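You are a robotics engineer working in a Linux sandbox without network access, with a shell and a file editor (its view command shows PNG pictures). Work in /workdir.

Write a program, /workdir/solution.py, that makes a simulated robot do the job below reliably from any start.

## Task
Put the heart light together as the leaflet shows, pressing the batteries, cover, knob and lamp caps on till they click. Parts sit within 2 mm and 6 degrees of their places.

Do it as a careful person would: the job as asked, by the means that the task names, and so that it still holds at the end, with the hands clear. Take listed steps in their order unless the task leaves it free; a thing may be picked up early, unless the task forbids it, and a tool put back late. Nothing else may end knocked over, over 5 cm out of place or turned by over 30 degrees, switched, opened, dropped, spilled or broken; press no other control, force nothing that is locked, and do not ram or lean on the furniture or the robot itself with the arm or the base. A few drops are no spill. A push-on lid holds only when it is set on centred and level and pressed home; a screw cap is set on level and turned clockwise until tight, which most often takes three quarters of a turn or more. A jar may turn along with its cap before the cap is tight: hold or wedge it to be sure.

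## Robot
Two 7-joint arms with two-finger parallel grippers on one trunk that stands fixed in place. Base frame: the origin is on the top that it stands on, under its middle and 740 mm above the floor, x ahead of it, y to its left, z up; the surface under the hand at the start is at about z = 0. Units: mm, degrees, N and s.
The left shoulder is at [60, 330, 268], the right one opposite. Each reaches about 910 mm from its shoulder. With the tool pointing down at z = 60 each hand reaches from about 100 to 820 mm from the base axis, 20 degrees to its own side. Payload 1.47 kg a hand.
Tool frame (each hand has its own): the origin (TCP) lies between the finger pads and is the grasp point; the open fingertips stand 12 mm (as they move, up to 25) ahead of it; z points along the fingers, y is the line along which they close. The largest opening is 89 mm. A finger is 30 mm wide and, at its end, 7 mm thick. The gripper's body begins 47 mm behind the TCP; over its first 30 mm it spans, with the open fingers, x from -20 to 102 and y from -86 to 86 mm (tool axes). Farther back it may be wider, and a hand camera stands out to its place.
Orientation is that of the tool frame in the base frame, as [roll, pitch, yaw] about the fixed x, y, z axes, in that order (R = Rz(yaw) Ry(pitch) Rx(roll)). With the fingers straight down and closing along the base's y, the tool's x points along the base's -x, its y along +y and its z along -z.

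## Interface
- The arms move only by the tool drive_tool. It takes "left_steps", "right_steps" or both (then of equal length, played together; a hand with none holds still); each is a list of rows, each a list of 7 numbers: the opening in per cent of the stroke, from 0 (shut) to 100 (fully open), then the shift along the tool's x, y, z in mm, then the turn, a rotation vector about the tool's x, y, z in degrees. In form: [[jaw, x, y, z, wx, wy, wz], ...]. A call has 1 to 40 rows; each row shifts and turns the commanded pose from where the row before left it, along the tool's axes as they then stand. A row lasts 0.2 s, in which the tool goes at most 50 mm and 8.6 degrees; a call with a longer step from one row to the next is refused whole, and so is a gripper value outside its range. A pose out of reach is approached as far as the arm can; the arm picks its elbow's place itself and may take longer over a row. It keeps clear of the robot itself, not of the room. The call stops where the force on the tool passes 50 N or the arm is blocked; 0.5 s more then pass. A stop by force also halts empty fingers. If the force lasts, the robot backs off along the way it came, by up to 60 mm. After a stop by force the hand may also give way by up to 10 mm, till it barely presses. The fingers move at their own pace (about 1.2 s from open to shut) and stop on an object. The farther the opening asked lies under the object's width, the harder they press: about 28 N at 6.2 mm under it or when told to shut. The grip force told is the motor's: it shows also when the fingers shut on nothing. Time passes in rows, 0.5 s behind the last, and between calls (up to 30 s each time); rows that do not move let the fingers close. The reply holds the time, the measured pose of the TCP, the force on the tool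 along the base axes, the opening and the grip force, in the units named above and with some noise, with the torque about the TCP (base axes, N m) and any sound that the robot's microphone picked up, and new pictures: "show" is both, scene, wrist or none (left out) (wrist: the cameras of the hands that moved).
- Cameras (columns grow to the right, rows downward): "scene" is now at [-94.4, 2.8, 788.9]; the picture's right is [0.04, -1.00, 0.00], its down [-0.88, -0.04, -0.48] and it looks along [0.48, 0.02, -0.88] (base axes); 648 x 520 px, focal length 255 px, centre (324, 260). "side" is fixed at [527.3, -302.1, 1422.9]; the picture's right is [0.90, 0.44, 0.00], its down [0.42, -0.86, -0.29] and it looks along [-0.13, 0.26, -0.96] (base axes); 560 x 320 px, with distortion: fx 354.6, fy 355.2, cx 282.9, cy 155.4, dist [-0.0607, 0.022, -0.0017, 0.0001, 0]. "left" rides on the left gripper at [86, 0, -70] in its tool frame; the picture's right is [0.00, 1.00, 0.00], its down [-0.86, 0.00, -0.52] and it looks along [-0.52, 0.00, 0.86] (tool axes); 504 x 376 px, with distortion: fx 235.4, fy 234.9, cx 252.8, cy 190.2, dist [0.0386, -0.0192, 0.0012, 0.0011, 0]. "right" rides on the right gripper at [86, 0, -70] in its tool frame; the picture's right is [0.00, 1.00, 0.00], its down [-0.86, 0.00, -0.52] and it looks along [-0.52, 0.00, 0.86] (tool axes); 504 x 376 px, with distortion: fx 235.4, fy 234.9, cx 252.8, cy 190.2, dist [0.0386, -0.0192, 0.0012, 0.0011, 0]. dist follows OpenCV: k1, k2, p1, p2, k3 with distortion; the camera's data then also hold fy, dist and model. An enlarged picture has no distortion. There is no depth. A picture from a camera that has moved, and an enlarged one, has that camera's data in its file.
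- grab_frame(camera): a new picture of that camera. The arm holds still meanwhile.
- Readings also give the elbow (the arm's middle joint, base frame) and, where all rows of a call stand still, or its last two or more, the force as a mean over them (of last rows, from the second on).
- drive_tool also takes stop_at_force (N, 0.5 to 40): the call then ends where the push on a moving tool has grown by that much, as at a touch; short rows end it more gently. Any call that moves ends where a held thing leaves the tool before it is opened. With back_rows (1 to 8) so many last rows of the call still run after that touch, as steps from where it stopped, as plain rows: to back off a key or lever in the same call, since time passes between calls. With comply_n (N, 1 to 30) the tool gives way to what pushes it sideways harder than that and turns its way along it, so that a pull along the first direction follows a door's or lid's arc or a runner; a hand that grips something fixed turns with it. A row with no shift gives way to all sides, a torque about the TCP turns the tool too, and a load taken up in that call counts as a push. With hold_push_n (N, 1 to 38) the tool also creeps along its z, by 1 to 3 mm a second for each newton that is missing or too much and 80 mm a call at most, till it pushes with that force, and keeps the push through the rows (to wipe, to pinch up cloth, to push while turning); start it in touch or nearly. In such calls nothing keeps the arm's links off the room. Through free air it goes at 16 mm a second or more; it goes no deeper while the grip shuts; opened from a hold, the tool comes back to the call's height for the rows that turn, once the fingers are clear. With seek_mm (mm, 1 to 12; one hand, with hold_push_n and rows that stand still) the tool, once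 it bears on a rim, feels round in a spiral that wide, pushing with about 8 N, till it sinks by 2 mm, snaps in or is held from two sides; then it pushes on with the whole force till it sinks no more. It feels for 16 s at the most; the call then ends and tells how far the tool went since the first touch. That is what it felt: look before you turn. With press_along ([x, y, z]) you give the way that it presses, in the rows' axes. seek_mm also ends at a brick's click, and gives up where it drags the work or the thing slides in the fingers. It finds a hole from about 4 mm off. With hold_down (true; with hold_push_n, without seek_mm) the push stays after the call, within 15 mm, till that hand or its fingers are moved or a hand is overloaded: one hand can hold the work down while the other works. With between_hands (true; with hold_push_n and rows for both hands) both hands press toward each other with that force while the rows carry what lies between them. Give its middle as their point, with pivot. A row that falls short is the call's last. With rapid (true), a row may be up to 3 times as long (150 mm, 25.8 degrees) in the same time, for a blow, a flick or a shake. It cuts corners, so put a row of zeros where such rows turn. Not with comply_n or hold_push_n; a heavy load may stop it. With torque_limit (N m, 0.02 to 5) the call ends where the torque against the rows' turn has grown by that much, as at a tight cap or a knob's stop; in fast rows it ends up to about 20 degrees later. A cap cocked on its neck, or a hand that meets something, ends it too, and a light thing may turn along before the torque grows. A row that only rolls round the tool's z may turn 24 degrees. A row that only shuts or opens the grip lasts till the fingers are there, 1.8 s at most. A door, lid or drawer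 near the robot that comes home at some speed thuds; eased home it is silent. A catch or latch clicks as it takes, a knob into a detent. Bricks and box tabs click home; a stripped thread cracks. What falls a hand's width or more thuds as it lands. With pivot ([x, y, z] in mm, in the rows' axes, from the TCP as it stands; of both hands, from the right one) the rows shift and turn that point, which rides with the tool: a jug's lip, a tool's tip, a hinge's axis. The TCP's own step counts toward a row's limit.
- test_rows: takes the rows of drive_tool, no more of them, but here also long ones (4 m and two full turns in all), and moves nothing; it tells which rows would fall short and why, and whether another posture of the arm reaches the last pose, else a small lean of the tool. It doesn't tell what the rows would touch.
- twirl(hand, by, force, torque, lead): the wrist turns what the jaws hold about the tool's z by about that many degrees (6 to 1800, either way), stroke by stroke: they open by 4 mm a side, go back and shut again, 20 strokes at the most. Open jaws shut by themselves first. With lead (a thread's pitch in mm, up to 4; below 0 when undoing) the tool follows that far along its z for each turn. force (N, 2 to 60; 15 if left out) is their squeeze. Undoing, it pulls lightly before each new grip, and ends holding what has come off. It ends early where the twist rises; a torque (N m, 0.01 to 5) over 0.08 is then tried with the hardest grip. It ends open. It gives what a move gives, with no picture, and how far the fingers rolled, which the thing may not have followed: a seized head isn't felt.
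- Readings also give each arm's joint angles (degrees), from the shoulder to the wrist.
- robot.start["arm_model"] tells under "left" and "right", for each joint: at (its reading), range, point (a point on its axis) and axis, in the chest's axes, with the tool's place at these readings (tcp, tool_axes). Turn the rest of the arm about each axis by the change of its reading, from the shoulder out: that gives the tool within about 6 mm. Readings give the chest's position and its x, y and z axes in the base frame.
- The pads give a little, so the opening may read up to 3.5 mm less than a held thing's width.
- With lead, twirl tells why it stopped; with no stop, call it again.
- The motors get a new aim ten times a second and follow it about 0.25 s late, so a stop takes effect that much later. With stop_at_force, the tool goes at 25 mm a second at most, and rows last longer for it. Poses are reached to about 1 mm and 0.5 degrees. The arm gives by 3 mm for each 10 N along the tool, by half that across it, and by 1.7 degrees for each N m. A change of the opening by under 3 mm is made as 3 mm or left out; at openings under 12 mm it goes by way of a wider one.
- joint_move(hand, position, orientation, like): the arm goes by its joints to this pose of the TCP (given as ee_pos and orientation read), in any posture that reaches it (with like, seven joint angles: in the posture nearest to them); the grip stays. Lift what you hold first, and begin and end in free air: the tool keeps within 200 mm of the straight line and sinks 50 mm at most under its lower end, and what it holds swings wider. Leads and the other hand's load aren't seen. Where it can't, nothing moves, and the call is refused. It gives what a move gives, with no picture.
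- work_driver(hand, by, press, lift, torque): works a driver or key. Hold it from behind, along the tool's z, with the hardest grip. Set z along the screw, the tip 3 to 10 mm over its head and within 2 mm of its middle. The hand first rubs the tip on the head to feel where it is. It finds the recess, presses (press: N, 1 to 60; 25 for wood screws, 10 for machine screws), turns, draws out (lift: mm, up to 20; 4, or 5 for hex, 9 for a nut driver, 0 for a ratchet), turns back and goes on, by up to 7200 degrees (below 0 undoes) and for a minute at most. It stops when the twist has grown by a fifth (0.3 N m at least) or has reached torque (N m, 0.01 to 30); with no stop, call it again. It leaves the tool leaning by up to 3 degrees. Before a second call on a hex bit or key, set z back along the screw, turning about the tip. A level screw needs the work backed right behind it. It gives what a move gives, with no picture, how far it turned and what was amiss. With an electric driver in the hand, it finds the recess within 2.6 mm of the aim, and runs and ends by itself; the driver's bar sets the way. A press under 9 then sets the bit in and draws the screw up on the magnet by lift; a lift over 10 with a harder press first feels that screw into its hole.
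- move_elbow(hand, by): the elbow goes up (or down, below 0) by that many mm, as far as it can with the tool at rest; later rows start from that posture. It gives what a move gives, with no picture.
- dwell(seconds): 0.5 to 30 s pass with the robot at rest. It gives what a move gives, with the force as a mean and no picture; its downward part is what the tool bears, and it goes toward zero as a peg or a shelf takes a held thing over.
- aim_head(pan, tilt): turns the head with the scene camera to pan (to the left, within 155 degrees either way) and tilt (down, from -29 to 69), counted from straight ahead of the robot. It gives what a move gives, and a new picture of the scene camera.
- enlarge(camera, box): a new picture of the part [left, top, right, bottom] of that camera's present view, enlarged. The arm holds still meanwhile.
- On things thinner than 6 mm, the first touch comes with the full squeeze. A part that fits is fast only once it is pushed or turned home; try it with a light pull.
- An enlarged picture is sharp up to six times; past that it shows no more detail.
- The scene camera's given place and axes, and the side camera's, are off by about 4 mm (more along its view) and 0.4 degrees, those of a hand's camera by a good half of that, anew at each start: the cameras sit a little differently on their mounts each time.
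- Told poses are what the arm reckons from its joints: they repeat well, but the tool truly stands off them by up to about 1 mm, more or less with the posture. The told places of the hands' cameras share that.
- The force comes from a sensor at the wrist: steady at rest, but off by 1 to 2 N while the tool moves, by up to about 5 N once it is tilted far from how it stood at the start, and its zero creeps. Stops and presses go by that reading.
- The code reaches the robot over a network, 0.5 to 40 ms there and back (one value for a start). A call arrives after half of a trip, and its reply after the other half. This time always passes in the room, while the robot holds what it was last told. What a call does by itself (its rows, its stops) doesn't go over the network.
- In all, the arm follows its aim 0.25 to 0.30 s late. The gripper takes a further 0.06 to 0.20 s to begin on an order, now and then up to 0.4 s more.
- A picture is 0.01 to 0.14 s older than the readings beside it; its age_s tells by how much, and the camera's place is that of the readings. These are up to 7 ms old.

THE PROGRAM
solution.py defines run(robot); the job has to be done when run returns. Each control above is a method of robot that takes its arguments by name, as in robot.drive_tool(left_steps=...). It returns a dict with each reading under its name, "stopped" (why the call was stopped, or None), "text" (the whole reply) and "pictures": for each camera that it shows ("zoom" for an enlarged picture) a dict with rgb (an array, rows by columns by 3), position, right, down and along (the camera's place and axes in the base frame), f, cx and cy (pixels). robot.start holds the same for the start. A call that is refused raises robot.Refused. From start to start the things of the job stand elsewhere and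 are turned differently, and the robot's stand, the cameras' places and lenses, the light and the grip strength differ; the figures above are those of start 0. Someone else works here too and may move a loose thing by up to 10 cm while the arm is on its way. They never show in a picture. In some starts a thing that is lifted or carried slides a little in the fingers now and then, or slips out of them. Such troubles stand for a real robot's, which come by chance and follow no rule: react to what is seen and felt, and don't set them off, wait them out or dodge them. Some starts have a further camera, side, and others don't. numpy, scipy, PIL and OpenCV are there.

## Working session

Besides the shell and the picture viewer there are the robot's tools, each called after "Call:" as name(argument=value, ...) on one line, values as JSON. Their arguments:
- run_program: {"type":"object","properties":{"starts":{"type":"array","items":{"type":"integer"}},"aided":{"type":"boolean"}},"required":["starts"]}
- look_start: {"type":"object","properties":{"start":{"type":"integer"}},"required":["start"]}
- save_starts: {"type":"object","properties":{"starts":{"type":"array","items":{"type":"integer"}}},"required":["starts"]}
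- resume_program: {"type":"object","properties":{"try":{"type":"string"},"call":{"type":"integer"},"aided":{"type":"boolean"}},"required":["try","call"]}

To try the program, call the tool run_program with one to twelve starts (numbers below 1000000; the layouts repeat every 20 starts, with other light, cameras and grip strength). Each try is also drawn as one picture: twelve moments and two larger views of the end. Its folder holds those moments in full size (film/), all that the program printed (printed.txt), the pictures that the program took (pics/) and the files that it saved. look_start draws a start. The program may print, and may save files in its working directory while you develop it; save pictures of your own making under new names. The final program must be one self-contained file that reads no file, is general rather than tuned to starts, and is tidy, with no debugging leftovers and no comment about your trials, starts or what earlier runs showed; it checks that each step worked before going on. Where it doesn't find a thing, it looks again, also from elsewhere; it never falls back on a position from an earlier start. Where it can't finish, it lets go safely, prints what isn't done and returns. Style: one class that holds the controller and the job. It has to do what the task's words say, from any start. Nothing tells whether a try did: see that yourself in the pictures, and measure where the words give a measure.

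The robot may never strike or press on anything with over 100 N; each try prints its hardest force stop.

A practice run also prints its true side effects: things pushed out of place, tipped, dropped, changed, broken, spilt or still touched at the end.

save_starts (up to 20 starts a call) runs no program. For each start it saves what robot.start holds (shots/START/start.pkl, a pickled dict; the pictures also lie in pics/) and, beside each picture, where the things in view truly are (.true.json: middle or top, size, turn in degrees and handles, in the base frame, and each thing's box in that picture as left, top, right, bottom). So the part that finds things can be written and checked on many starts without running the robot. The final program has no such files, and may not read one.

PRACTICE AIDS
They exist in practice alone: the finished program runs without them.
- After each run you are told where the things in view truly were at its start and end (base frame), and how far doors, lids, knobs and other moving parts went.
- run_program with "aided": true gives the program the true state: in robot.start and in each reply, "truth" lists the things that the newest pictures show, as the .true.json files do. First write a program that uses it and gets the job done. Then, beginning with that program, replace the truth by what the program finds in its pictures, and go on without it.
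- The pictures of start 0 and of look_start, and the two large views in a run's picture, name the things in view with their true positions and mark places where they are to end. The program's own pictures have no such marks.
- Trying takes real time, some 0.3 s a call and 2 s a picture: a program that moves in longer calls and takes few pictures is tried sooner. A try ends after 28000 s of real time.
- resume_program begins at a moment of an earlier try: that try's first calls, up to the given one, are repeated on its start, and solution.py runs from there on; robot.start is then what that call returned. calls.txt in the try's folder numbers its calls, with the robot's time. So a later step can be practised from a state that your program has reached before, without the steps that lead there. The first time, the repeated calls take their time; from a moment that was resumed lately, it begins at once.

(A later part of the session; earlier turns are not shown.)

```bash
cd /workdir && wc -l main.py && sed -n 1,420p main.py
```

```text
1405 main.py
"""Puts the heart light together as its leaflet shows.

Parts are found by colour, measured by fitting their outlines to enlarged hand camera pictures,
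measured again in the fingers right above their seats, set in by touch and pressed till they click.
Lengths are in mm, angles in degrees, forces in N; a pose is a 4 x 4 matrix.
"""
import heapq
from functools import lru_cache
from itertools import product
from types import SimpleNamespace as Record

import cv2
import numpy as np
from numpy.linalg import inv, norm
from scipy.ndimage import distance_transform_edt, gaussian_filter1d, maximum_filter1d
from scipy.optimize import least_squares
from scipy.spatial.transform import Rotation


# ---------------------------------------------------------------- geometry

def turn(vector):
    return Rotation.from_rotvec(vector, degrees=True).as_matrix()


def turn_of(matrix):
    return Rotation.from_matrix(matrix[:3, :3]).as_rotvec(degrees=True)


def frame(place=(0, 0, 0), axes=np.eye(3)):
    pose = np.eye(4)
    pose[:3, :3], pose[:3, 3] = axes, place
    return pose


def spin(angle):
    return frame(axes=turn([0, 0, angle]))


def raised(pose, by):
    return frame((0, 0, by)) @ pose


def backed(tool, by):
    return tool @ frame((0, 0, -by))


def carry(pose, points):
    return np.asarray(points, float) @ pose[:3, :3].T + pose[:3, 3]


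def unit(vectors):
    return vectors / np.maximum(norm(vectors, axis=-1, keepdims=True), 1e-9)


def wrap(angle):
    return (angle + 180) % 360 - 180


def bearing(vector):
    return np.degrees(np.arctan2(vector[1], vector[0]))


def angle_between(a, b):
    return np.degrees(np.arctan2(norm(np.cross(a, b)), np.dot(a, b)))


def tilt(pose):
    return angle_between(pose[:3, 2], UP)


def distance(a, b):
    return norm(a[:3, 3] - b[:3, 3])


def twist(a, b):
    return norm(turn_of(inv(a) @ b))


def likeness(a, b):
    """1 for poses that are turned alike, falling to about a third at 20 degrees."""
    return np.exp(8 * (np.sum(a[:3, :3] * b[:3, :3]) - 3))


def on_table(pose):
    return frame((*pose[:2, 3], 0)) @ spin(bearing(pose[:3, 0]))


def between(a, b, share):
    return frame(a[:3, 3] + share * (b[:3, 3] - a[:3, 3]), a[:3, :3] @ turn(share * turn_of(inv(a) @ b)))


def axes_from(z, near_x):
    """Axes with that z, and x as near to near_x as can be."""
    y = unit(np.cross(z, np.asarray(near_x) + (1e-4, 2e-4, 3e-4)))
    return np.c_[np.cross(y, z), y, z]


def pointing_down(heading, pitch=0.0):
    """Tool axes with the camera's side toward heading; a positive pitch lowers the camera."""
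    return turn([0, 0, heading]) @ turn([0, pitch, 0]) @ np.diag([1.0, -1.0, -1.0])


def lathe(profile, at=(0, 0), sides=24):
    """Corners of a round body from its (radius, height) pairs."""
    a = np.arange(sides) * 2 * np.pi / sides
    return np.vstack([np.c_[at[0] + r * np.cos(a), at[1] + r * np.sin(a), np.full(sides, z)] for r, z in profile])


def lattice(xs, ys, zs):
    return np.array([[x, y, z] for x in xs for y in ys for z in zs], float)


def scaled(body, factor):
    return body.mean(0) + factor * (body - body.mean(0))


def rounded_block(xs, ys, zs, radius):
    corners = lattice(xs, ys, zs)
    outward = np.sign(corners - corners.mean(0))
    return np.vstack([corners + radius * outward * (way - 1) for way in unit(lattice((0, 1), (0, 1), (0, 1))[1:])])


def heart_line(offset):
    """The line that runs by offset outside the row of lamps, anticlockwise from the tip."""
    tip = np.radians(np.linspace(-90, -42, 3))
    start = offset * np.c_[np.cos(tip), np.sin(tip)] if offset > 0 else np.array([[0, -offset / 0.669]])
    end = np.degrees(np.arccos(-39.8 / (43.7 + offset))) if offset > 0 else 155
    arc = np.radians(np.linspace(-42, end, 20))
    lobe = (39.8, 31.6) + (43.6 + offset) * np.c_[np.cos(arc), np.sin(arc)]
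    half = np.vstack([start + (0, -77.7), lobe] + ([(-0.4 * offset, 49.6 + 0.95 * offset)] if offset < 0 else []))
    whole = np.vstack([half, half[:0:-1] * (-1, 1)])
    return np.c_[whole, np.zeros(len(whole))]


# ---------------------------------------------------------------- the kit
# The board's x points to the knob's side and its y to the heart's lobes; z = 0 is its underside.

def feature(colour, shapes, solid=True):
    """Something with an outline to look for: convex bodies, or flat loops with the material on their left."""
    return Record(colour=colour, shapes=shapes, solid=solid)


def hold(place, heading, width, roll=0, cost=0.0, swivels=True):
    """A way to hold a part: the pads close along its y. If it swivels, the fingers may come at any angle."""
    pose = frame(place, turn([0, 0, heading]) @ turn([roll, 0, 0]))
    return Record(pose=pose, width=width, cost=cost, swivels=swivels)


def small_part(form, colour, bodies, holds, **sizes):
    heights = np.vstack(bodies)[:, 2]
    return Record(form=form, colour=colour, bodies=bodies, outline=feature(colour, bodies), holds=holds,
                  foot=-heights.min(), top=heights.max(), **sizes)


def round_part(colour, profile, waist, width):
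    body = lathe(profile)
    holds = [hold((0, 0, waist), heading, width) for heading in range(0, 360, 15)]
    holds += [hold((0, 0, 0), 0, np.ptp(body[:, 2]), roll, cost=40) for roll in (90, -90)]
    return small_part('round', colour, [body], holds, depths=(4, 1.5), entry=10, caught=5, release=0)


def battery():
    """Its nub is at +x."""
    body = lathe([(4.75, -21.55), (5.2, -21.05), (5.2, 21.05), (4.75, 21.55)])[:, [2, 0, 1]]
    holds = [hold((0, 0, 0), heading, 10.5, roll, abs(roll)) for heading in (0, 180) for roll in (0, 9, -9, 16, -16)]
    return small_part('battery', 'orange', [body], holds, depths=(3, 1.8), entry=10, caught=7.5, release=5)


def battery_cover():
    box = np.vstack([lattice((-x, x), (-y, y), (-10, 9)) for x, y in ((29.3, 24.5), (27.5, 26.3))])
    handle = lathe([(8, 9), (8, 18.5), (6.5, 20)])
    holds = [hold((0, 0, 15), heading, 16, swivels=False) for heading in range(0, 360, 15)]
    holds += [hold((0, 0, 0), heading, 58.6 if heading % 180 else 52.6, cost=30) for heading in range(0, 360, 90)]
    return small_part('cover', 'pink', [box, handle], holds, depths=(4,), entry=14, caught=6, release=0)


def card_heart(colour, width):
    holes = [lathe([(4.9, 0)], lamp, 8)[::-1] for lamp in LAMPS]
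    outline = feature(colour, [heart_line(width / 2), heart_line(-width / 2)[::-1]] + holes, solid=False)
    discs = [lathe([(width / 2, -5), (width / 2, 0)], point, 12) for point in heart_line(0)[::2]]
    holds = [hold((side * x, y, 0), heading - side * 42, width, cost=-0.1 * y, swivels=False)
             for x, y in ((60.9, -10), (42, -31), (20, -55.5)) for side in (1, -1) for heading in (90, 270)]
    return Record(form='heart', colour=colour, bodies=[np.vstack(pair) for pair in zip(discs, discs[1:] + discs)],
                  outline=outline, holds=holds, foot=5, top=0, depths=(6, 3.5), entry=20, caught=11, release=3)


UP = np.array([0.0, 0.0, 1.0])
MAT_TOP, BOARD_TOP, CLOTH_TOP = 6.0, 22.0, 70.0
HALF_OF_LAMPS = [(35.8, -37.94, 'white'), (71.6, 1.8, 'yellow'), (78.54, 51.55, 'white'), (39.77, 75.41, 'yellow')]
LAMPS = {(0, -77.7): 'red', (0, 49.57): 'red', **{(s * x, y): c for s in (1, -1) for x, y, c in HALF_OF_LAMPS}}
BULBS = [lathe([(4, 22), (4, 37), (2.9, 40), (1.4, 42)], lamp, 12) for lamp in LAMPS]
SLAB = rounded_block((-115, 115), (-105, 105), (0, BOARD_TOP), 4.5)
HOLDER = [rounded_block((-26, 26), (-17.3, 28.7), (22, 25), 0.6),
          rounded_block((-26, -23), (-17.3, 28.7), (24, 35), 0.7),
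          rounded_block((23, 26), (-17.3, 28.7), (24, 35), 0.7)]
SHAFT = [lathe([(8.05, 24)], sides=6)[:, [1, 0, 2]] + (88, -77.8, 0), lathe([(3, 24), (3, 32), (1.8, 34)], (88, -77.8))]
CAP_PROFILE = [(10.4, -10), (10.4, 1), (9.3, 5.3), (6.4, 8.6), (2.5, 10)]
LEAFLET = np.vstack([lattice((-6, 150), (-220, 220), (0,)), lattice((135, 150), (-220, 220), (280,))])

# depths: how far the fingertips reach past the place that they hold, at best and at least. The other three are
# heights above the part's seat: where it first meets the board's fittings (entry), where it can no longer fall
# off (caught), and the lowest that the fingers can bring it (release).
KINDS = {'battery': battery(), 'red heart': card_heart('red', 34), 'silver heart': card_heart('white', 24),
         'cover': battery_cover(), 'knob': round_part('black', [(10.85, -8), (10.85, 4), (9.35, 8)], 0, 22),
         **{colour + ' cap': round_part(colour, CAP_PROFILE, -2, 21) for colour in ('red', 'white', 'yellow')}}

# The leaflet's steps in their order: each part with its seat on the board.
STEPS = [('battery', (-0.4, 18.7, 30.6)), ('battery', (-0.4, -7.3, 30.6)),
         ('red heart', (0, 0, 27)), ('silver heart', (0, 0, 32)), ('cover', (0, 5.7, 32)), ('knob', (88, -77.8, 32.7))]
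STEPS += [(colour + ' cap', (*lamp, 42.7))
          for colour in ('red', 'white', 'yellow') for lamp in LAMPS if LAMPS[lamp] == colour]


def bodies_of(name, pose):
    return [carry(pose, body) for body in KINDS[name].bodies]


def settled(name, pose, up=UP):
    """The same part, turned about its axis of symmetry till its y is level."""
    form = KINDS[name].form
    if form == 'round':
        return frame(pose[:3, 3], axes_from(pose[:3, 2], up))
    if form == 'battery':
        return frame(pose[:3, 3], axes_from(unit(up - pose[:3, 0] * (up @ pose[:3, 0])), pose[:3, 0]))
    return pose


def ways_to_lie(name):
    """Axes from which to start when it isn't known how a part stands."""
    form = KINDS[name].form
    angles = []
    if form == 'round':
        angles = [(0, 0, 0), (0, 180, 0), *product([0], [22], range(0, 360, 90))]
        angles += product([0], [95], range(0, 360, 30))
    if form == 'cover':
        angles = [(0, 0, heading) for heading in range(0, 180, 15)]
        angles += [(*side, heading) for side in ((90, 0), (0, 90), (165, 0), (0, 165)) for heading in range(0, 360, 20)]
    return [Rotation.from_euler('xyz', triple, degrees=True).as_matrix() for triple in angles]


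# ---------------------------------------------------------------- the robot's shape

SIDES = {'left': 1, 'right': -1}
SHOULDERS = {hand: np.array([60.0, 330.0 * side, 268.0]) for hand, side in SIDES.items()}
COLUMNS = np.array([(60, 330), (60, -330), (0, 0)], float)  # the arms' bases and the head's mast
FULL_OPENING = 88.8
PARKING = (40, 380, 350)  # an idle hand's swing outward, distance from its shoulder and height


def fingertip(opening):
    """How far the fingertips stand ahead of the TCP."""
    return np.sqrt(55 ** 2 - ((opening - 18) / 2) ** 2) - 30


def finger_bodies(opening):
    """Convex bodies that hold all that the hand camera sees of the fingers."""
    tip, pad = fingertip(opening), opening / 2
    one = [lattice((-15.5, 15.5), (pad + 0.2, pad + 7.5), (tip - 42, tip + 2)),
           lattice((-10, 10), (pad + 5, pad + 14.5), (tip - 42, tip - 5)),
           np.vstack([lattice((-20, 20), (pad - 1, pad + 19), (tip - 37,)),
                      lattice((-20, 20), (min(pad - 1, 12), pad + 55), (tip - 66,))])]
    return one + [body * (1, -1, 1) for body in one]


@lru_cache
def hand_points(*openings):
    """Points on the hand's skin as it passes through these openings."""
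    half = [lattice((-30, 0, 30), (0, 25, 52), (-47,)), lattice((-38, 0, 38), (0, 52), (-110, -170)),
            lattice((-62,), (0, 20), (-80, -120)), lathe([(48, -240)], sides=8)]
    half += [lattice((x,), (0, 16), (z,)) for x, z in ((75, -75), (86, -68), (98, -61), (105, -73), (112, -85))]
    for opening in openings:
        tip, pad = fingertip(opening), opening / 2
        half += [lattice(np.linspace(-15, 15, 9), pad + np.array([0.5, 3.7, 7]), (tip,)),
                 lattice((-15, 15), (pad, pad + 7), tip - np.array([5, 10, 20, 35])),
                 lattice((-9, -3, 3, 9), (pad + 10, pad + 13.5), (tip - 6,))]
        half += [lattice((-14, 0, 14), (pad + out,), (tip - back,)) for out, back in ((18, 38), (30, 52), (44, 66))]
    points = np.vstack(half)
    return np.vstack([points, points * (1, -1, 1)])


def posture(hand, tool):
    """A quick estimate of how the arm stands for this pose of the tool.

    The wrist's angle is the camera's heading counted from the way the forearm points; its stop lies at 180.
    """
    along = tool[:3, 2]
    lean = unit(np.cross(along, UP)) * angle_between(along, -UP)
    flange = tool[:3, 3] - 247 * along - SHOULDERS[hand]
    stretch = norm(flange - 76 * unit(flange - along * (flange @ along)))
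    forearm = bearing(flange) - 20 * SIDES[hand]
    wrist = wrap(bearing(turn(-lean) @ tool[:3, 0]) - forearm)
    others = [column - SHOULDERS[hand][:2] for column in COLUMNS if column[1] != SHOULDERS[hand][1]]
    crowding = 240 - norm(flange[:2] - others, axis=1).min()
    strain = 0.3 * norm(lean) + 0.03 * abs(wrist) + 0.3 * max(abs(wrist) - 125, 0) + 0.5 * max(crowding, 0)
    strain += 0.02 * abs(stretch - 380) + 0.2 * max(stretch - 570, 0) + (0.4 + abs(wrist) / 150) * max(160 - stretch, 0)
    return Record(lean=lean, heading=forearm + wrist, strain=strain, possible=100 < stretch < 635 and abs(wrist) < 160)


def lookout(hand, outward, radius, height):
    """The hand upright with a straight wrist, and the arm swung outward by that angle."""
    swing = spin(SIDES[hand] * outward)
    return frame((*SHOULDERS[hand][:2], height)) @ swing @ frame((radius, 0, 0), pointing_down(0))


def clearance(heights, pose, points):
    placed = carry(pose, points)
    return (placed[:, 2] - heights[map_cells(placed)]).min()


def tightness(roomy, bare, pose, points):
    """What it costs to bring the hand this near to things, given their heights with and without a margin."""
    if clearance(roomy, pose, points) > 0.5:
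        return 0.0
    gap = clearance(bare, pose, points)
    return 45 + 25 * max(0.3 - gap, 0) if gap > -2.5 else np.inf


def grasps_of(part):
    """For each way that the hand can face a part: its pose centred on it, and the grasps like that with their costs.

    A grasp is direct if the fingers run along the part's axis, as they must to seat it.
    """
    kind = KINDS[part.name]
    for way in kind.holds:
        place = part.pose @ way.pose
        slope = abs(90 - angle_between(place[:3, 1], UP))
        plumb = np.degrees(np.arctan2(place[2, 0], place[2, 2]))
        leans = [0] if abs(plumb) < 45 else []
        if way.swivels:
            leans += [plumb + pitch for pitch in (0, 10, 18, 26, 34, -15, -25, -35, -45, -55) if abs(plumb + pitch) > 6]
        for lean in leans if slope < 32 else ():
            centred = place @ frame(axes=pointing_down(0, lean))
            skew = angle_between(-centred[:3, 2], settled(part.name, part.pose, -centred[:3, 2])[:3, 2])
            grasps = []
            for shift, depth, room in product((0, 4, -4, 8, -8, 11, -11), kind.depths, (16, 7, 4)):
                cost = way.cost + 0.4 * slope + (40 + 0.8 * skew) * (skew > 3)
                cost += 0.2 * shift ** 2 + 4 * (kind.depths[0] - depth) + 300 / room ** 2
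                grasps.append(Record(tool=centred @ frame((shift, 0, depth - fingertip(way.width))), centred=centred,
                                     width=way.width, opening=way.width + room, direct=skew <= 3, cost=cost))
            yield centred, grasps


def as_held(part, tool, width):
    """A part as the load of a hand at that pose."""
    return Record(name=part.name, grip=inv(tool) @ settled(part.name, part.pose, -tool[:3, 2]), width=width)


# ---------------------------------------------------------------- pictures

def pixels(view, points):
    local = (np.asarray(points, float) - view.pose[:3, 3]) @ view.pose[:3, :3]
    return view.centre + view.f * local[..., :2] / np.maximum(local[..., 2:], 1.0)


def distance_ahead(view, points):
    return (np.asarray(points, float) - view.pose[:3, 3]) @ view.pose[:3, 2]


def sight(view, spots):
    flat = (np.asarray(spots, float) - view.centre) / view.f
    return np.concatenate([flat, np.ones_like(flat[..., :1])], -1) @ view.pose[:3, :3].T


def seen_at_height(view, points, height):
    """Where the lines of sight through these points cross that height."""
    eye = view.pose[:3, 3]
    rays = np.asarray(points, float) - eye
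    return eye + rays * (height - eye[2]) / np.minimum(rays[..., 2:], -0.1 * norm(rays, axis=-1, keepdims=True))


def colours_at(view, spots):
    return cv2.remap(view.rgb, np.float32(spots), None, cv2.INTER_LINEAR, borderMode=cv2.BORDER_REPLICATE)


def hull_order(spots):
    return cv2.convexHull(np.float32(spots), clockwise=True, returnPoints=False).ravel()


def covered(spots, corners, margin):
    """Which spots lie within margin of the corners' convex hull."""
    if np.any(spots.min(0) > corners.max(0) + margin) or np.any(spots.max(0) < corners.min(0) - margin):
        return np.zeros(len(spots), bool)
    hull = corners[hull_order(corners)]
    outward = unit(np.roll(hull, -1, 0) - hull)[:, ::-1] * (-1, 1)
    return (spots @ outward.T - (hull * outward).sum(1)).max(1) < margin


def visible(view, points):
    spots, ahead = pixels(view, points), distance_ahead(view, points)
    keep = np.all((spots > 4) & (spots < np.array(view.rgb.shape[1::-1]) - 5), 1) & (ahead > 20)
    for body in view.screens:
        if keep.any():
            keep &= ~(covered(spots, pixels(view, body), 2.0) & (ahead > distance_ahead(view, body).min()))
    return keep


def disc(radius):
    return np.uint8(np.hypot(*np.mgrid[-radius:radius + 1, -radius:radius + 1]) <= radius + 0.45)


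def opened(mask, radius):
    return cv2.morphologyEx(np.uint8(mask), cv2.MORPH_OPEN, disc(radius)) > 0


def closed(mask, radius):
    return cv2.morphologyEx(np.uint8(mask), cv2.MORPH_CLOSE, disc(radius)) > 0


def blobs(mask, least):
    """The (row, column) cells of each patch of at least that many cells."""
    count, labels, stats, _ = cv2.connectedComponentsWithStats(np.uint8(mask))
    return [np.argwhere(labels == k) for k in range(1, count) if stats[k, cv2.CC_STAT_AREA] >= least]


def colour_masks(rgb):
    hue, saturation, value = cv2.split(cv2.cvtColor(rgb, cv2.COLOR_RGB2HSV))
    red, green, blue = cv2.split(rgb)
    cool = (np.maximum(green, blue) - red) / (value + 5)
    bluish = (cool > 0.25) & (hue > 190) & (hue < 260)
```

```bash
cd /workdir && sed -n 420,860p main.py
```

```text
    bluish = (cool > 0.25) & (hue > 190) & (hue < 260)
    return {'red': ((hue > 345) | (hue < 11)) & (saturation > 0.35),
            'orange': (hue >= 11) & (hue < 35) & (saturation > 0.35),
            'yellow': (hue >= 35) & (hue < 68) & (saturation > 0.36),
            'pink': (hue > 295) & (hue <= 345) & (saturation > 0.17),
            'grey': (saturation < 0.3) & ~((hue > 110) & (hue < 190) & (saturation > 0.16)),
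            'table': (cool > 0.16) & (hue > 110) & (hue <= 190),
            'mat': bluish & (hue < 222.5) & (cool > 0.3),
            'navy': bluish & (hue >= 222.5)}


def mask_name(colour):
    return 'grey' if colour in ('white', 'black') else colour


def tint(colour, rgb):
    """A measure that is higher on a thing of that colour than on whatever lies round it."""
    red, green, blue = rgb[..., 0], rgb[..., 1], rgb[..., 2]
    if colour in ('red', 'pink'):
        return red - green
    if colour in ('yellow', 'orange'):
        return 0.7 * (red - blue)
    if colour == 'white':
        return 1.5 * red - 0.8 * np.maximum(green, blue) - 2 * np.maximum(red - green - 10, 0)
    if colour == 'black':
        return 1.5 * red - 2 * np.maximum(green, blue)
    return 1.2 * red + 0.5 * blue - 1.8 * green


def sample_loop(loop, spots, spacing):
    """Evenly spaced points of a closed line, and its outward normals in the picture."""
    sides = np.roll(spots, -1, 0) - spots
    lengths = norm(sides, axis=1) + 1e-9
    ends = np.cumsum(lengths)
    count = int(np.clip(ends[-1] / spacing, 12, 400))
    at = (np.arange(count) + 0.5) * ends[-1] / count
    side = np.searchsorted(ends, at)
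    share = 1 - (ends[side] - at) / lengths[side]
    points = loop[side] + share[:, None] * (np.roll(loop, -1, 0) - loop)[side]
    return points, (sides[side] / lengths[side, None])[:, ::-1] * (-1, 1)


def contour(view, pose, outline):
    """The points of a thing that make its visible outline in this view, and the outline's normals."""
    spacing = max(4.0, view.f / max(distance_ahead(view, pose[:3, 3]), 60))
    drawn = [pixels(view, carry(pose, shape)) for shape in outline.shapes]
    points, normals = [], []
    for shape, spots in zip(outline.shapes, drawn):
        order = hull_order(spots) if outline.solid else slice(None)
        found, outward = sample_loop(shape[order], spots[order], spacing)
        keep = np.ones(len(found), bool)
        if outline.solid:
            at = pixels(view, carry(pose, found))
            for other in drawn:
                if other is not spots:
                    keep &= ~covered(at, other, 0.5)
        points.append(found[keep])
        normals.append(outward[keep])
    points, normals = np.vstack(points), np.vstack(normals)
    keep = visible(view, carry(pose, points))
    return points[keep], normals[keep]


def match_edges(view, pose, outline, reach):
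    """Finds the picture's edges within reach of the outline; each gives a plane that its point must lie in."""
    points, normals = contour(view, pose, outline)
    if not len(points):
        return None
    placed = carry(pose, points)
    spots, scale = pixels(view, placed), view.f / distance_ahead(view, placed)
    span = np.maximum(reach * scale, 2.0)[:, None]
    step = np.maximum(span[:, 0] / 14, 0.5)
    offsets = step[:, None] * np.arange(-18, 19)
    along = normals[:, ::-1] * (1, -1)
    grid = spots[:, None] + offsets[..., None] * normals[:, None]
    profile = np.mean([colours_at(view, grid + aside * along[:, None]) for aside in (-1.3, 0, 1.3)], 0)
    fall = -gaussian_filter1d(tint(outline.colour, profile), 1.4, axis=1, order=1)
    if reach <= 1.5:
        change = norm(gaussian_filter1d(profile, 1.4, axis=1, order=1), axis=2)
        fall = np.maximum(np.minimum(fall + 0.5 * change, 4 * fall), 0.25 * change)
    peak = (fall >= np.roll(fall, 1, 1)) & (fall > np.roll(fall, -1, 1)) & (abs(offsets) <= span)
    score = np.where(peak, fall * (1 - 0.5 * (offsets / span) ** 2), 0)
    rows, best = np.arange(len(points)), np.clip(score.argmax(1), 1, 35)
    before, top, after = (fall[rows, best + k] for k in (-1, 0, 1))
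    fraction = np.clip(0.5 * (after - before) / np.maximum(2 * top - before - after, 1e-6), -1, 1)
    edge = spots + (offsets[rows, best] + step * fraction)[:, None] * normals
    planes = unit(np.cross(sight(view, edge), sight(view, edge + along)))
    return dict(points=points, planes=planes, levels=planes @ view.pose[:3, 3],
                trust=np.clip((score[rows, best] - 0.7) / 2, 0, 1), noise=np.hypot(0.13, 0.35 / scale))


def misses(edges, pose):
    return (carry(pose, edges.points) * edges.planes).sum(1) - edges.levels


def fit(views, outlines, guess, slack, reaches=(4, 2, 1, 0.6), axes=np.eye(3)):
    """Moves a thing from guess till its outlines lie on the pictures' edges.

    slack is how far it may be expected to shift along, and turn about, the given axes.
    The result's score is the share of the outline that found its edge.
    """
    pose, edges = guess, None
    pull = np.kron(np.eye(2), axes.T) / np.asarray(slack, float)[:, None]
    for reach in reaches:
        found = [match_edges(view, pose, outline, reach) for view in views for outline in outlines]
        found = [match for match in found if match]
        if not found:
            return Record(pose=guess, score=0.0, edges=None)
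        edges = Record(**{key: np.concatenate([match[key] for match in found]) for key in found[0]})
        for leniency in (0.6, 0.4, 0.25, 0.15):
            miss = misses(edges, pose)
            spread = np.maximum(leniency * reach, 1.5 * edges.noise)
            weight = edges.trust / np.sqrt(1 + (miss / spread) ** 4) / (2 * spread)
            slopes = np.c_[edges.planes, np.radians(np.cross(edges.points @ pose[:3, :3].T, edges.planes))]
            away = np.r_[pose[:3, 3] - guess[:3, 3], turn_of(pose[:3, :3] @ guess[:3, :3].T)]
            move = np.linalg.lstsq(np.vstack([slopes * weight[:, None], pull]),
                                   -np.r_[miss * weight, pull @ away], rcond=None)[0]
            pose = frame(pose[:3, 3] + move[:3], turn(move[3:]) @ pose[:3, :3])
    score = np.mean(edges.trust / (1 + (misses(edges, pose) / (2 * edges.noise)) ** 4))
    return Record(pose=pose, score=float(score) * min(1, len(edges.trust) / 20), edges=edges)


def best_of(fits, enough=2.0):
    best = Record(pose=None, score=0.0, edges=None)
    for result in fits:
        if result.score > best.score:
            best = result
        if best.score >= enough:
            break
    return best


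def fit_part(name, guess, views):
    """The pose of a loose part that lies near guess, whichever way up."""
    outlines = [KINDS[name].outline]
    rough = fit(views, outlines, guess, (6, 6, 3, 2, 2, 8), (7, 4, 2)).pose
    guesses = [frame(rough[:3, 3], axes) for axes in ways_to_lie(name)] + [rough]
    found = best_of((fit(views, outlines, pose, (4, 4, 3, 10, 10, 10)) for pose in guesses), 0.9)
    if found.score and len(views) > 1:
        rolled_on = fit(views[-1:], outlines, found.pose, (4, 4, 0.3, 5, 5, 10))
        found = rolled_on if rolled_on.score > found.score + 0.15 else found
    if found.score and KINDS[name].form == 'round' and tilt(found.pose) < 6:
        upright = fit(views, outlines, frame(found.pose[:3, 3]), (2, 2, 2, 0.01, 0.01, 0.01), (1, 0.6))
        found.pose = frame(upright.pose[:3, 3])
    return found


def colour_share(name, pose, view):
    """How much of the place where a part is taken to be shows its colour."""
    points = np.vstack([scaled(body, factor) for body in bodies_of(name, pose) for factor in (0.4, 0.6, 0.8)])
    points = points[visible(view, points)]
    if not len(points):
        return 0.0
    return colour_masks(colours_at(view, pixels(view, points)[None]))[mask_name(KINDS[name].colour)].mean()


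def grounded(name, pose, view):
    """A part that seems to lie a little under the table, a mat or the board, brought up along the line of sight."""
    lowest = np.vstack(bodies_of(name, pose))[:, 2].min()
    sunk = [level - lowest for level in (0, MAT_TOP, BOARD_TOP) if 0 < level - lowest < (2.5 if level else 9)]
    return frame(seen_at_height(view, pose[:3, 3], pose[2, 3] + sum(sunk)), pose[:3, :3])


# ---------------------------------------------------------------- the table as a map of 1 mm cells

MAP_CORNER, MAP_SHAPE = np.array([-100, -850]), (850, 1700)

# Each small part's patch in a top view: colour, part, radius of its core, least and greatest width and length.
PATCHES = [('red', 'red cap', 6, (14, 28), (16, 30)), ('yellow', 'yellow cap', 6, (14, 28), (16, 30)),
           ('grey', None, 6, (14, 28), (16, 32)), ('orange', 'battery', 3, (6, 16), (30, 54)),
           ('pink', 'cover', 12, (24, 75), (45, 80))]


def map_cells(points):
    cells = np.clip(np.rint(np.asarray(points)[..., :2] - MAP_CORNER), 0, np.array(MAP_SHAPE) - 1).astype(int)
    return cells[..., 0], cells[..., 1]


def draw(image, corner, bodies, value):
    """Fills convex bodies, seen from above, into a map that begins at corner."""
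    for body in bodies:
        corners = np.int32(np.rint(16 * (body[:, :2] - corner)))[:, ::-1].copy()
        cv2.fillConvexPoly(image, cv2.convexHull(corners), float(value), shift=4)
    return image


def top_view(view, height):
    """The picture redrawn on the map's cells, as if all that it shows lay at that height."""
    rows, columns = view.rgb.shape[:2]
    rim = view.pose[:3, 3] + sight(view, lattice((0, columns), (0, rows), (0,))[:, :2])
    xs, ys = map_cells(seen_at_height(view, rim, height))
    window = np.s_[xs.min():xs.max() + 1, ys.min():ys.max() + 1]
    places = np.moveaxis(np.mgrid[window], 0, -1) + MAP_CORNER
    points = np.dstack([places, np.full(places.shape[:2], height)])
    spots = np.float32(np.clip(pixels(view, points), -9, 2000))
    clear = np.zeros((rows, columns), np.uint8)
    clear[3:-3, 3:-3] = 1
    draw(clear, (0, 0), [pixels(view, body)[:, ::-1] for body in view.screens], 0)
    seen = cv2.remap(cv2.erode(clear, disc(2)), spots, None, cv2.INTER_NEAREST) > 0
    seen &= unit(view.pose[:3, 3] - points)[..., 2] > 0.5
    rgb = cv2.GaussianBlur(colours_at(view, spots), (0, 0), 0.7)
    masks = {name: mask & seen for name, mask in colour_masks(rgb).items()}
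    return Record(view=view, height=height, window=window, corner=places[0, 0], seen=seen, rgb=rgb, masks=masks)


def search_shape(top, colour, inside, outside, angles, count):
    """The poses at which that colour best fills the bodies inside and leaves the bodies outside free."""
    small = cv2.resize(np.pad(np.float32(top.masks[colour] - 0.5 * top.seen), 300),
                       None, fx=1 / 3, fy=1 / 3, interpolation=cv2.INTER_AREA)
    half = int(norm(np.vstack(outside)[:, :2], axis=1).max() / 3) + 1
    found = []
    for angle in angles:
        pattern = np.zeros((2 * half + 1, 2 * half + 1), np.float32)
        for bodies, value in ((outside, -1), (inside, 1)):
            draw(pattern, (-half, -half), [carry(spin(angle), body) / 3 for body in bodies], value)
        _, score, _, at = cv2.minMaxLoc(cv2.matchTemplate(small, pattern, cv2.TM_CCORR))
        place = top.corner + 3 * (np.array(at[::-1]) + half) + 1 - 300
        found.append((score, frame((*place, top.height)) @ spin(angle)))
    peaks = [entry for k, entry in enumerate(found) if entry[0] >= max(found[k - 1][0], found[(k + 1) % len(found)][0])]
    return [pose for _, pose in sorted(peaks, key=lambda entry: -entry[0])[:count]]


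def hidden_by(top, bodies, margin):
    """The cells of a top view that show these bodies."""
    shadows = [seen_at_height(top.view, body, top.height) for body in bodies]
    return cv2.dilate(draw(np.zeros(top.seen.shape, np.uint8), top.corner, shadows, 1), disc(margin)) > 0


def spot_leaflet(view):
    """The middle of the leaflet's foot: a pale strip with the table before and beside it."""
    strip = [lattice((0, 12), (-205, 205), (0,))]
    table = [lattice((-14, 0), (-270, 270), (0,))] + [lattice((0, 40), (s * 235, s * 280), (0,)) for s in (1, -1)]
    return search_shape(top_view(view, 0), 'grey', strip, table, range(-30, 31, 2), 1)[0]


def spot_heart(view, name, heights):
    kind = KINDS[name]
    rim, colour = [scaled(body, 1.7) for body in kind.bodies], mask_name(kind.colour)
    guesses = (guess for height in heights
               for guess in search_shape(top_view(view, height), colour, kind.bodies, rim, range(0, 360, 10), 3))
    return best_of((fit([view], [kind.outline], guess, (9, 9, 4, 3, 3, 9), (9, 6, 4, 2, 1)) for guess in guesses), 0.6)


def spot_small_parts(top):
    """Patches of a small part's colour and size that lie on the table, a mat or the board."""
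    ground = top.masks['table'] | top.masks['mat'] | top.masks['navy']
    for colour, name, core, widths, lengths in PATCHES:
        for cells in blobs(opened(closed(top.masks[colour], 2), core), 100):
            middle, sides, angle = cv2.minAreaRect(np.float32(cells))
            place = np.r_[top.corner + middle, top.height]
            slant = 1 / unit(top.view.pose[:3, 3] - place)[2]
            if not (widths[0] < min(sides) < widths[1] * slant and lengths[0] < max(sides) < lengths[1] * slant):
                continue
            rim = cv2.ellipse2Poly(np.int32(middle), np.int32(np.array(sides) * 0.6 + 7), int(angle), 0, 360, 6)
            rim = tuple(np.clip(rim, 0, np.array(ground.shape) - 1).T)
            if ground[rim].mean() < 0.3:
                continue
            red, _, blue = top.rgb[tuple(cells.T)].mean(0)
            pale = red > 1.05 * np.median(top.rgb[rim][ground[rim], 1])
            doubt = 0.4 * (ground[rim].mean() < 0.85) + 0.5 * (colour == 'grey' and red > 1.03 * blue)
            yield Record(name=name or ('white cap' if pale else 'knob'), doubt=doubt,
                         pose=frame(place) @ spin(angle + 90 * (sides[1] > sides[0])))


def nub_ahead(views, pose):
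    """Above zero if a battery's metal nub is seen at its +x end or missed at the other; else below zero."""
    votes = 0.0
    for view, end in product(views, (1, -1)):
        facing = unit(view.pose[:3, 3] - carry(pose, (22 * end, 0, 0))) @ pose[:3, 0] * end
        nub = carry(pose, lattice((22 * end,), np.linspace(-1.8, 1.8, 9), np.linspace(-1.8, 1.8, 9)))
        if facing > 0.2 and visible(view, nub).all():
            red, _, blue = colours_at(view, pixels(view, nub)[None])[0].T
            votes += end * facing * (min(np.mean(blue > 0.62 * red), 0.3) - 0.15)
    return votes


def reconcile(views, sightings):
    """How a hand camera sits off its told place, and where the board is, so that its sightings of the board agree."""
    def corrected(change):
        return frame(change[:3], turn(change[3:6])), on_table(sightings[0].pose @ frame(change[6:9], turn(change[9:])))

    def faults(change):
        trim, board = corrected(change)
        off = [misses(seen.edges, view.pose @ inv(view.pose @ trim) @ board) * seen.edges.trust / seen.edges.noise
               / (1 + (misses(seen.edges, seen.pose) / (2 * seen.edges.noise)) ** 4)
               for view, seen in zip(views, sightings)]
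        return np.concatenate(off + [3 * change / (3, 3, 3, 0.3, 0.3, 0.3, 30, 30, 1, 1, 1, 10)])

    solution = least_squares(faults, np.zeros(12))
    trim, board = corrected(solution.x)
    return Record(trim=trim, board=board, agreed=np.std(solution.fun) < 1.2 and norm(trim[:3, 3]) < 12)


# ---------------------------------------------------------------- the controller and the job

class HeartLight:
    """Works with one hand at a time while the other is parked. A move that goes wrong raises RuntimeError."""

    def __init__(self, robot):
        self.robot = robot
        self.reading = robot.start
        self.hand = 'left'
        self.aims = {hand: self.tool(hand) for hand in SIDES}
        self.openings = dict.fromkeys(SIDES, FULL_OPENING)
        self.cameras = {name: self.camera_data(name) for name in ('scene', *SIDES)}
        self.ground = np.full(MAP_SHAPE, MAT_TOP, np.float32)
        self.board = self.leaflet = self.held = None
        self.walls, self.loose, self.fitted, self.false_leads, self.tried_grasps = [], [], [], [], []
        self.clicked = False

    # ------------------------------------------------------------ the job

    def assemble(self):
        try:
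            self.survey()
            for name, seat in STEPS:
                self.do_step(name, seat)
            print('The heart light is put together.')
        except (RuntimeError, self.robot.Refused) as trouble:
            print(f'Stopped: {trouble}. Not fitted:', ', '.join(name for name, _ in STEPS[len(self.fitted):]))
        for last_move in (self.let_go, self.park):
            try:
                last_move()
            except (RuntimeError, self.robot.Refused) as trouble:
                print(f'The hand is not cleared away: {trouble}.')

    def do_step(self, name, seat):
        self.tried_grasps, troubled = [], False
        for _ in range(24):
            try:
                if troubled:
                    self.let_go()
                    self.look_round(name)
                if self.mount(self.find(name, seat), seat):
                    self.fitted.append((name, seat))
                    return
                troubled = False
            except (RuntimeError, self.robot.Refused) as trouble:
                print(f'{name}: {trouble}; looking again.')
                troubled = True
        raise RuntimeError(f'the {name} could not be fitted')

    def survey(self):
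        for hand in SIDES:
            self.hand = hand
            self.unfold()
        view = self.look('scene', lattice((50, 600), (-600, 600), (0,)))
        self.leaflet = spot_leaflet(view)
        self.find_board_from_head()
        across = frame((self.leaflet[0, 3], self.board[1, 3], 0))
        self.walls = [carry(across, lattice((170, 600), (-999, 999), (300,)))]
        self.walls += [carry(across, lattice((-999, 600), (700 * side, 999 * side), (300,))) for side in (1, -1)]
        self.walls += [carry(self.leaflet, lattice((z / 1.9 - 15, 170), (-225, 225), (z,))) for z in range(10, 290, 10)]
        self.scan_table()
        for hand in ('right', 'left'):
            self.use(hand)
            self.calibrate()

    def find(self, name, seat):
        """The likeliest loose part of that kind; if none is known, looks from one place after another."""
        target = self.board @ frame(seat)
        for _ in self.search(name):
            parts = [part for part in self.loose if part.name == name and self.doubt(part) < 2]
            if parts:
                return min(parts, key=lambda part: (self.doubt(part), distance(part.pose, target)))
        self.false_leads = []
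        raise RuntimeError('it is nowhere to be seen')

    def doubt(self, part):
        failures = [lead for lead in self.false_leads if lead.name == part.name and distance(lead.pose, part.pose) < 20]
        return part.doubt + len(failures)

    def search(self, name):
        """Yields at once, and then after each new look."""
        yield
        for hand in sorted(SIDES, key=lambda other: other != self.hand):
            self.use(hand)
            places = [lookout(hand, *place, 210) for place in ((0, 310), (50, 320), (10, 480), (-50, 310))]
            for tool in places + self.board_lookouts():
                if self.try_travel([self.above_all(tool)]):
                    self.take_stock(self.look(hand), name)
                    yield
        self.park()
        self.scan_table()
        yield

    def mount(self, part, seat):
        """Tells whether the part is now on its seat; if not, it lies ready to be taken another way."""
        if not self.pick(part, seat):
            self.false_leads.append(part)
            return distance(part.pose, self.board @ frame(seat)) < 2
        if self.set_in(seat):
            return True
        self.set_aside()
        return False

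    def pick(self, part, seat):
        """Measures a part from two sides and takes it; tells whether it came up with a light pull."""
        views = [self.first_look(part, seat)]
        while True:
            self.measure_part(part, views)
            grasp = self.choose_grasp(part, seat, leeway=4 if len(views) == 1 else 0)
            ready = backed(grasp.tool, 40)
            self.openings[self.hand] = grasp.opening
            if len(views) > 1 and distance(ready, self.aim) < 12 and twist(ready, self.aim) < 20:
                break
            self.travel(ready)
            if len(views) > 3:
                break
            views.append(self.look_at(part.name, part.pose))
        self.tried_grasps.append(grasp)
        if self.feel([backed(grasp.tool, 26)], 6, 5):
            self.feel([grasp.tool], 5, 2.5)
        if distance(self.tool(), grasp.tool) > 3:
            raise RuntimeError('the fingers met something on their way down')
        self.grip(grasp.width - 3.5 if KINDS[part.name].form == 'heart' else 0)
        if abs(self.reading[self.hand + '_gripper_width'] - grasp.width) > 2:
            self.grip(grasp.opening)
            raise RuntimeError('the fingers did not close on it')
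        self.held = as_held(part, self.tool(), grasp.width)
        self.forget(part)
        if not self.feel([raised(self.aim, 10)], 6, 3):
            self.release()
            return False
        self.rise()
        return True

    def first_look(self, part, seat):
        """Takes stock round a part, from beside the way that the hand will come, and returns a close view of it."""
        grasp = self.choose_grasp(part, seat, leeway=35)
        self.openings[self.hand] = grasp.opening
        over = backed(grasp.tool, 130 if KINDS[part.name].form == 'heart' else 75)
        tools = sorted((over @ spin(angle) for angle in (55, -55)), key=lambda tool: posture(self.hand, tool).strain)
        tools += [over @ frame(shift) for shift in ((0, 65, 0), (0, -65, 0), (45, 0, 0), (0, 0, 0), (0, 0, 35))]
        if not self.try_travel(map(self.above_all, tools)):
            self.false_leads.append(part)
            raise RuntimeError('the hand cannot get over it')
        self.take_stock(self.look(self.hand), part.name)
        for other in self.loose:
            if other.name == part.name and 4 < distance(other.pose, part.pose) < 20:
                part.pose = other.pose
```

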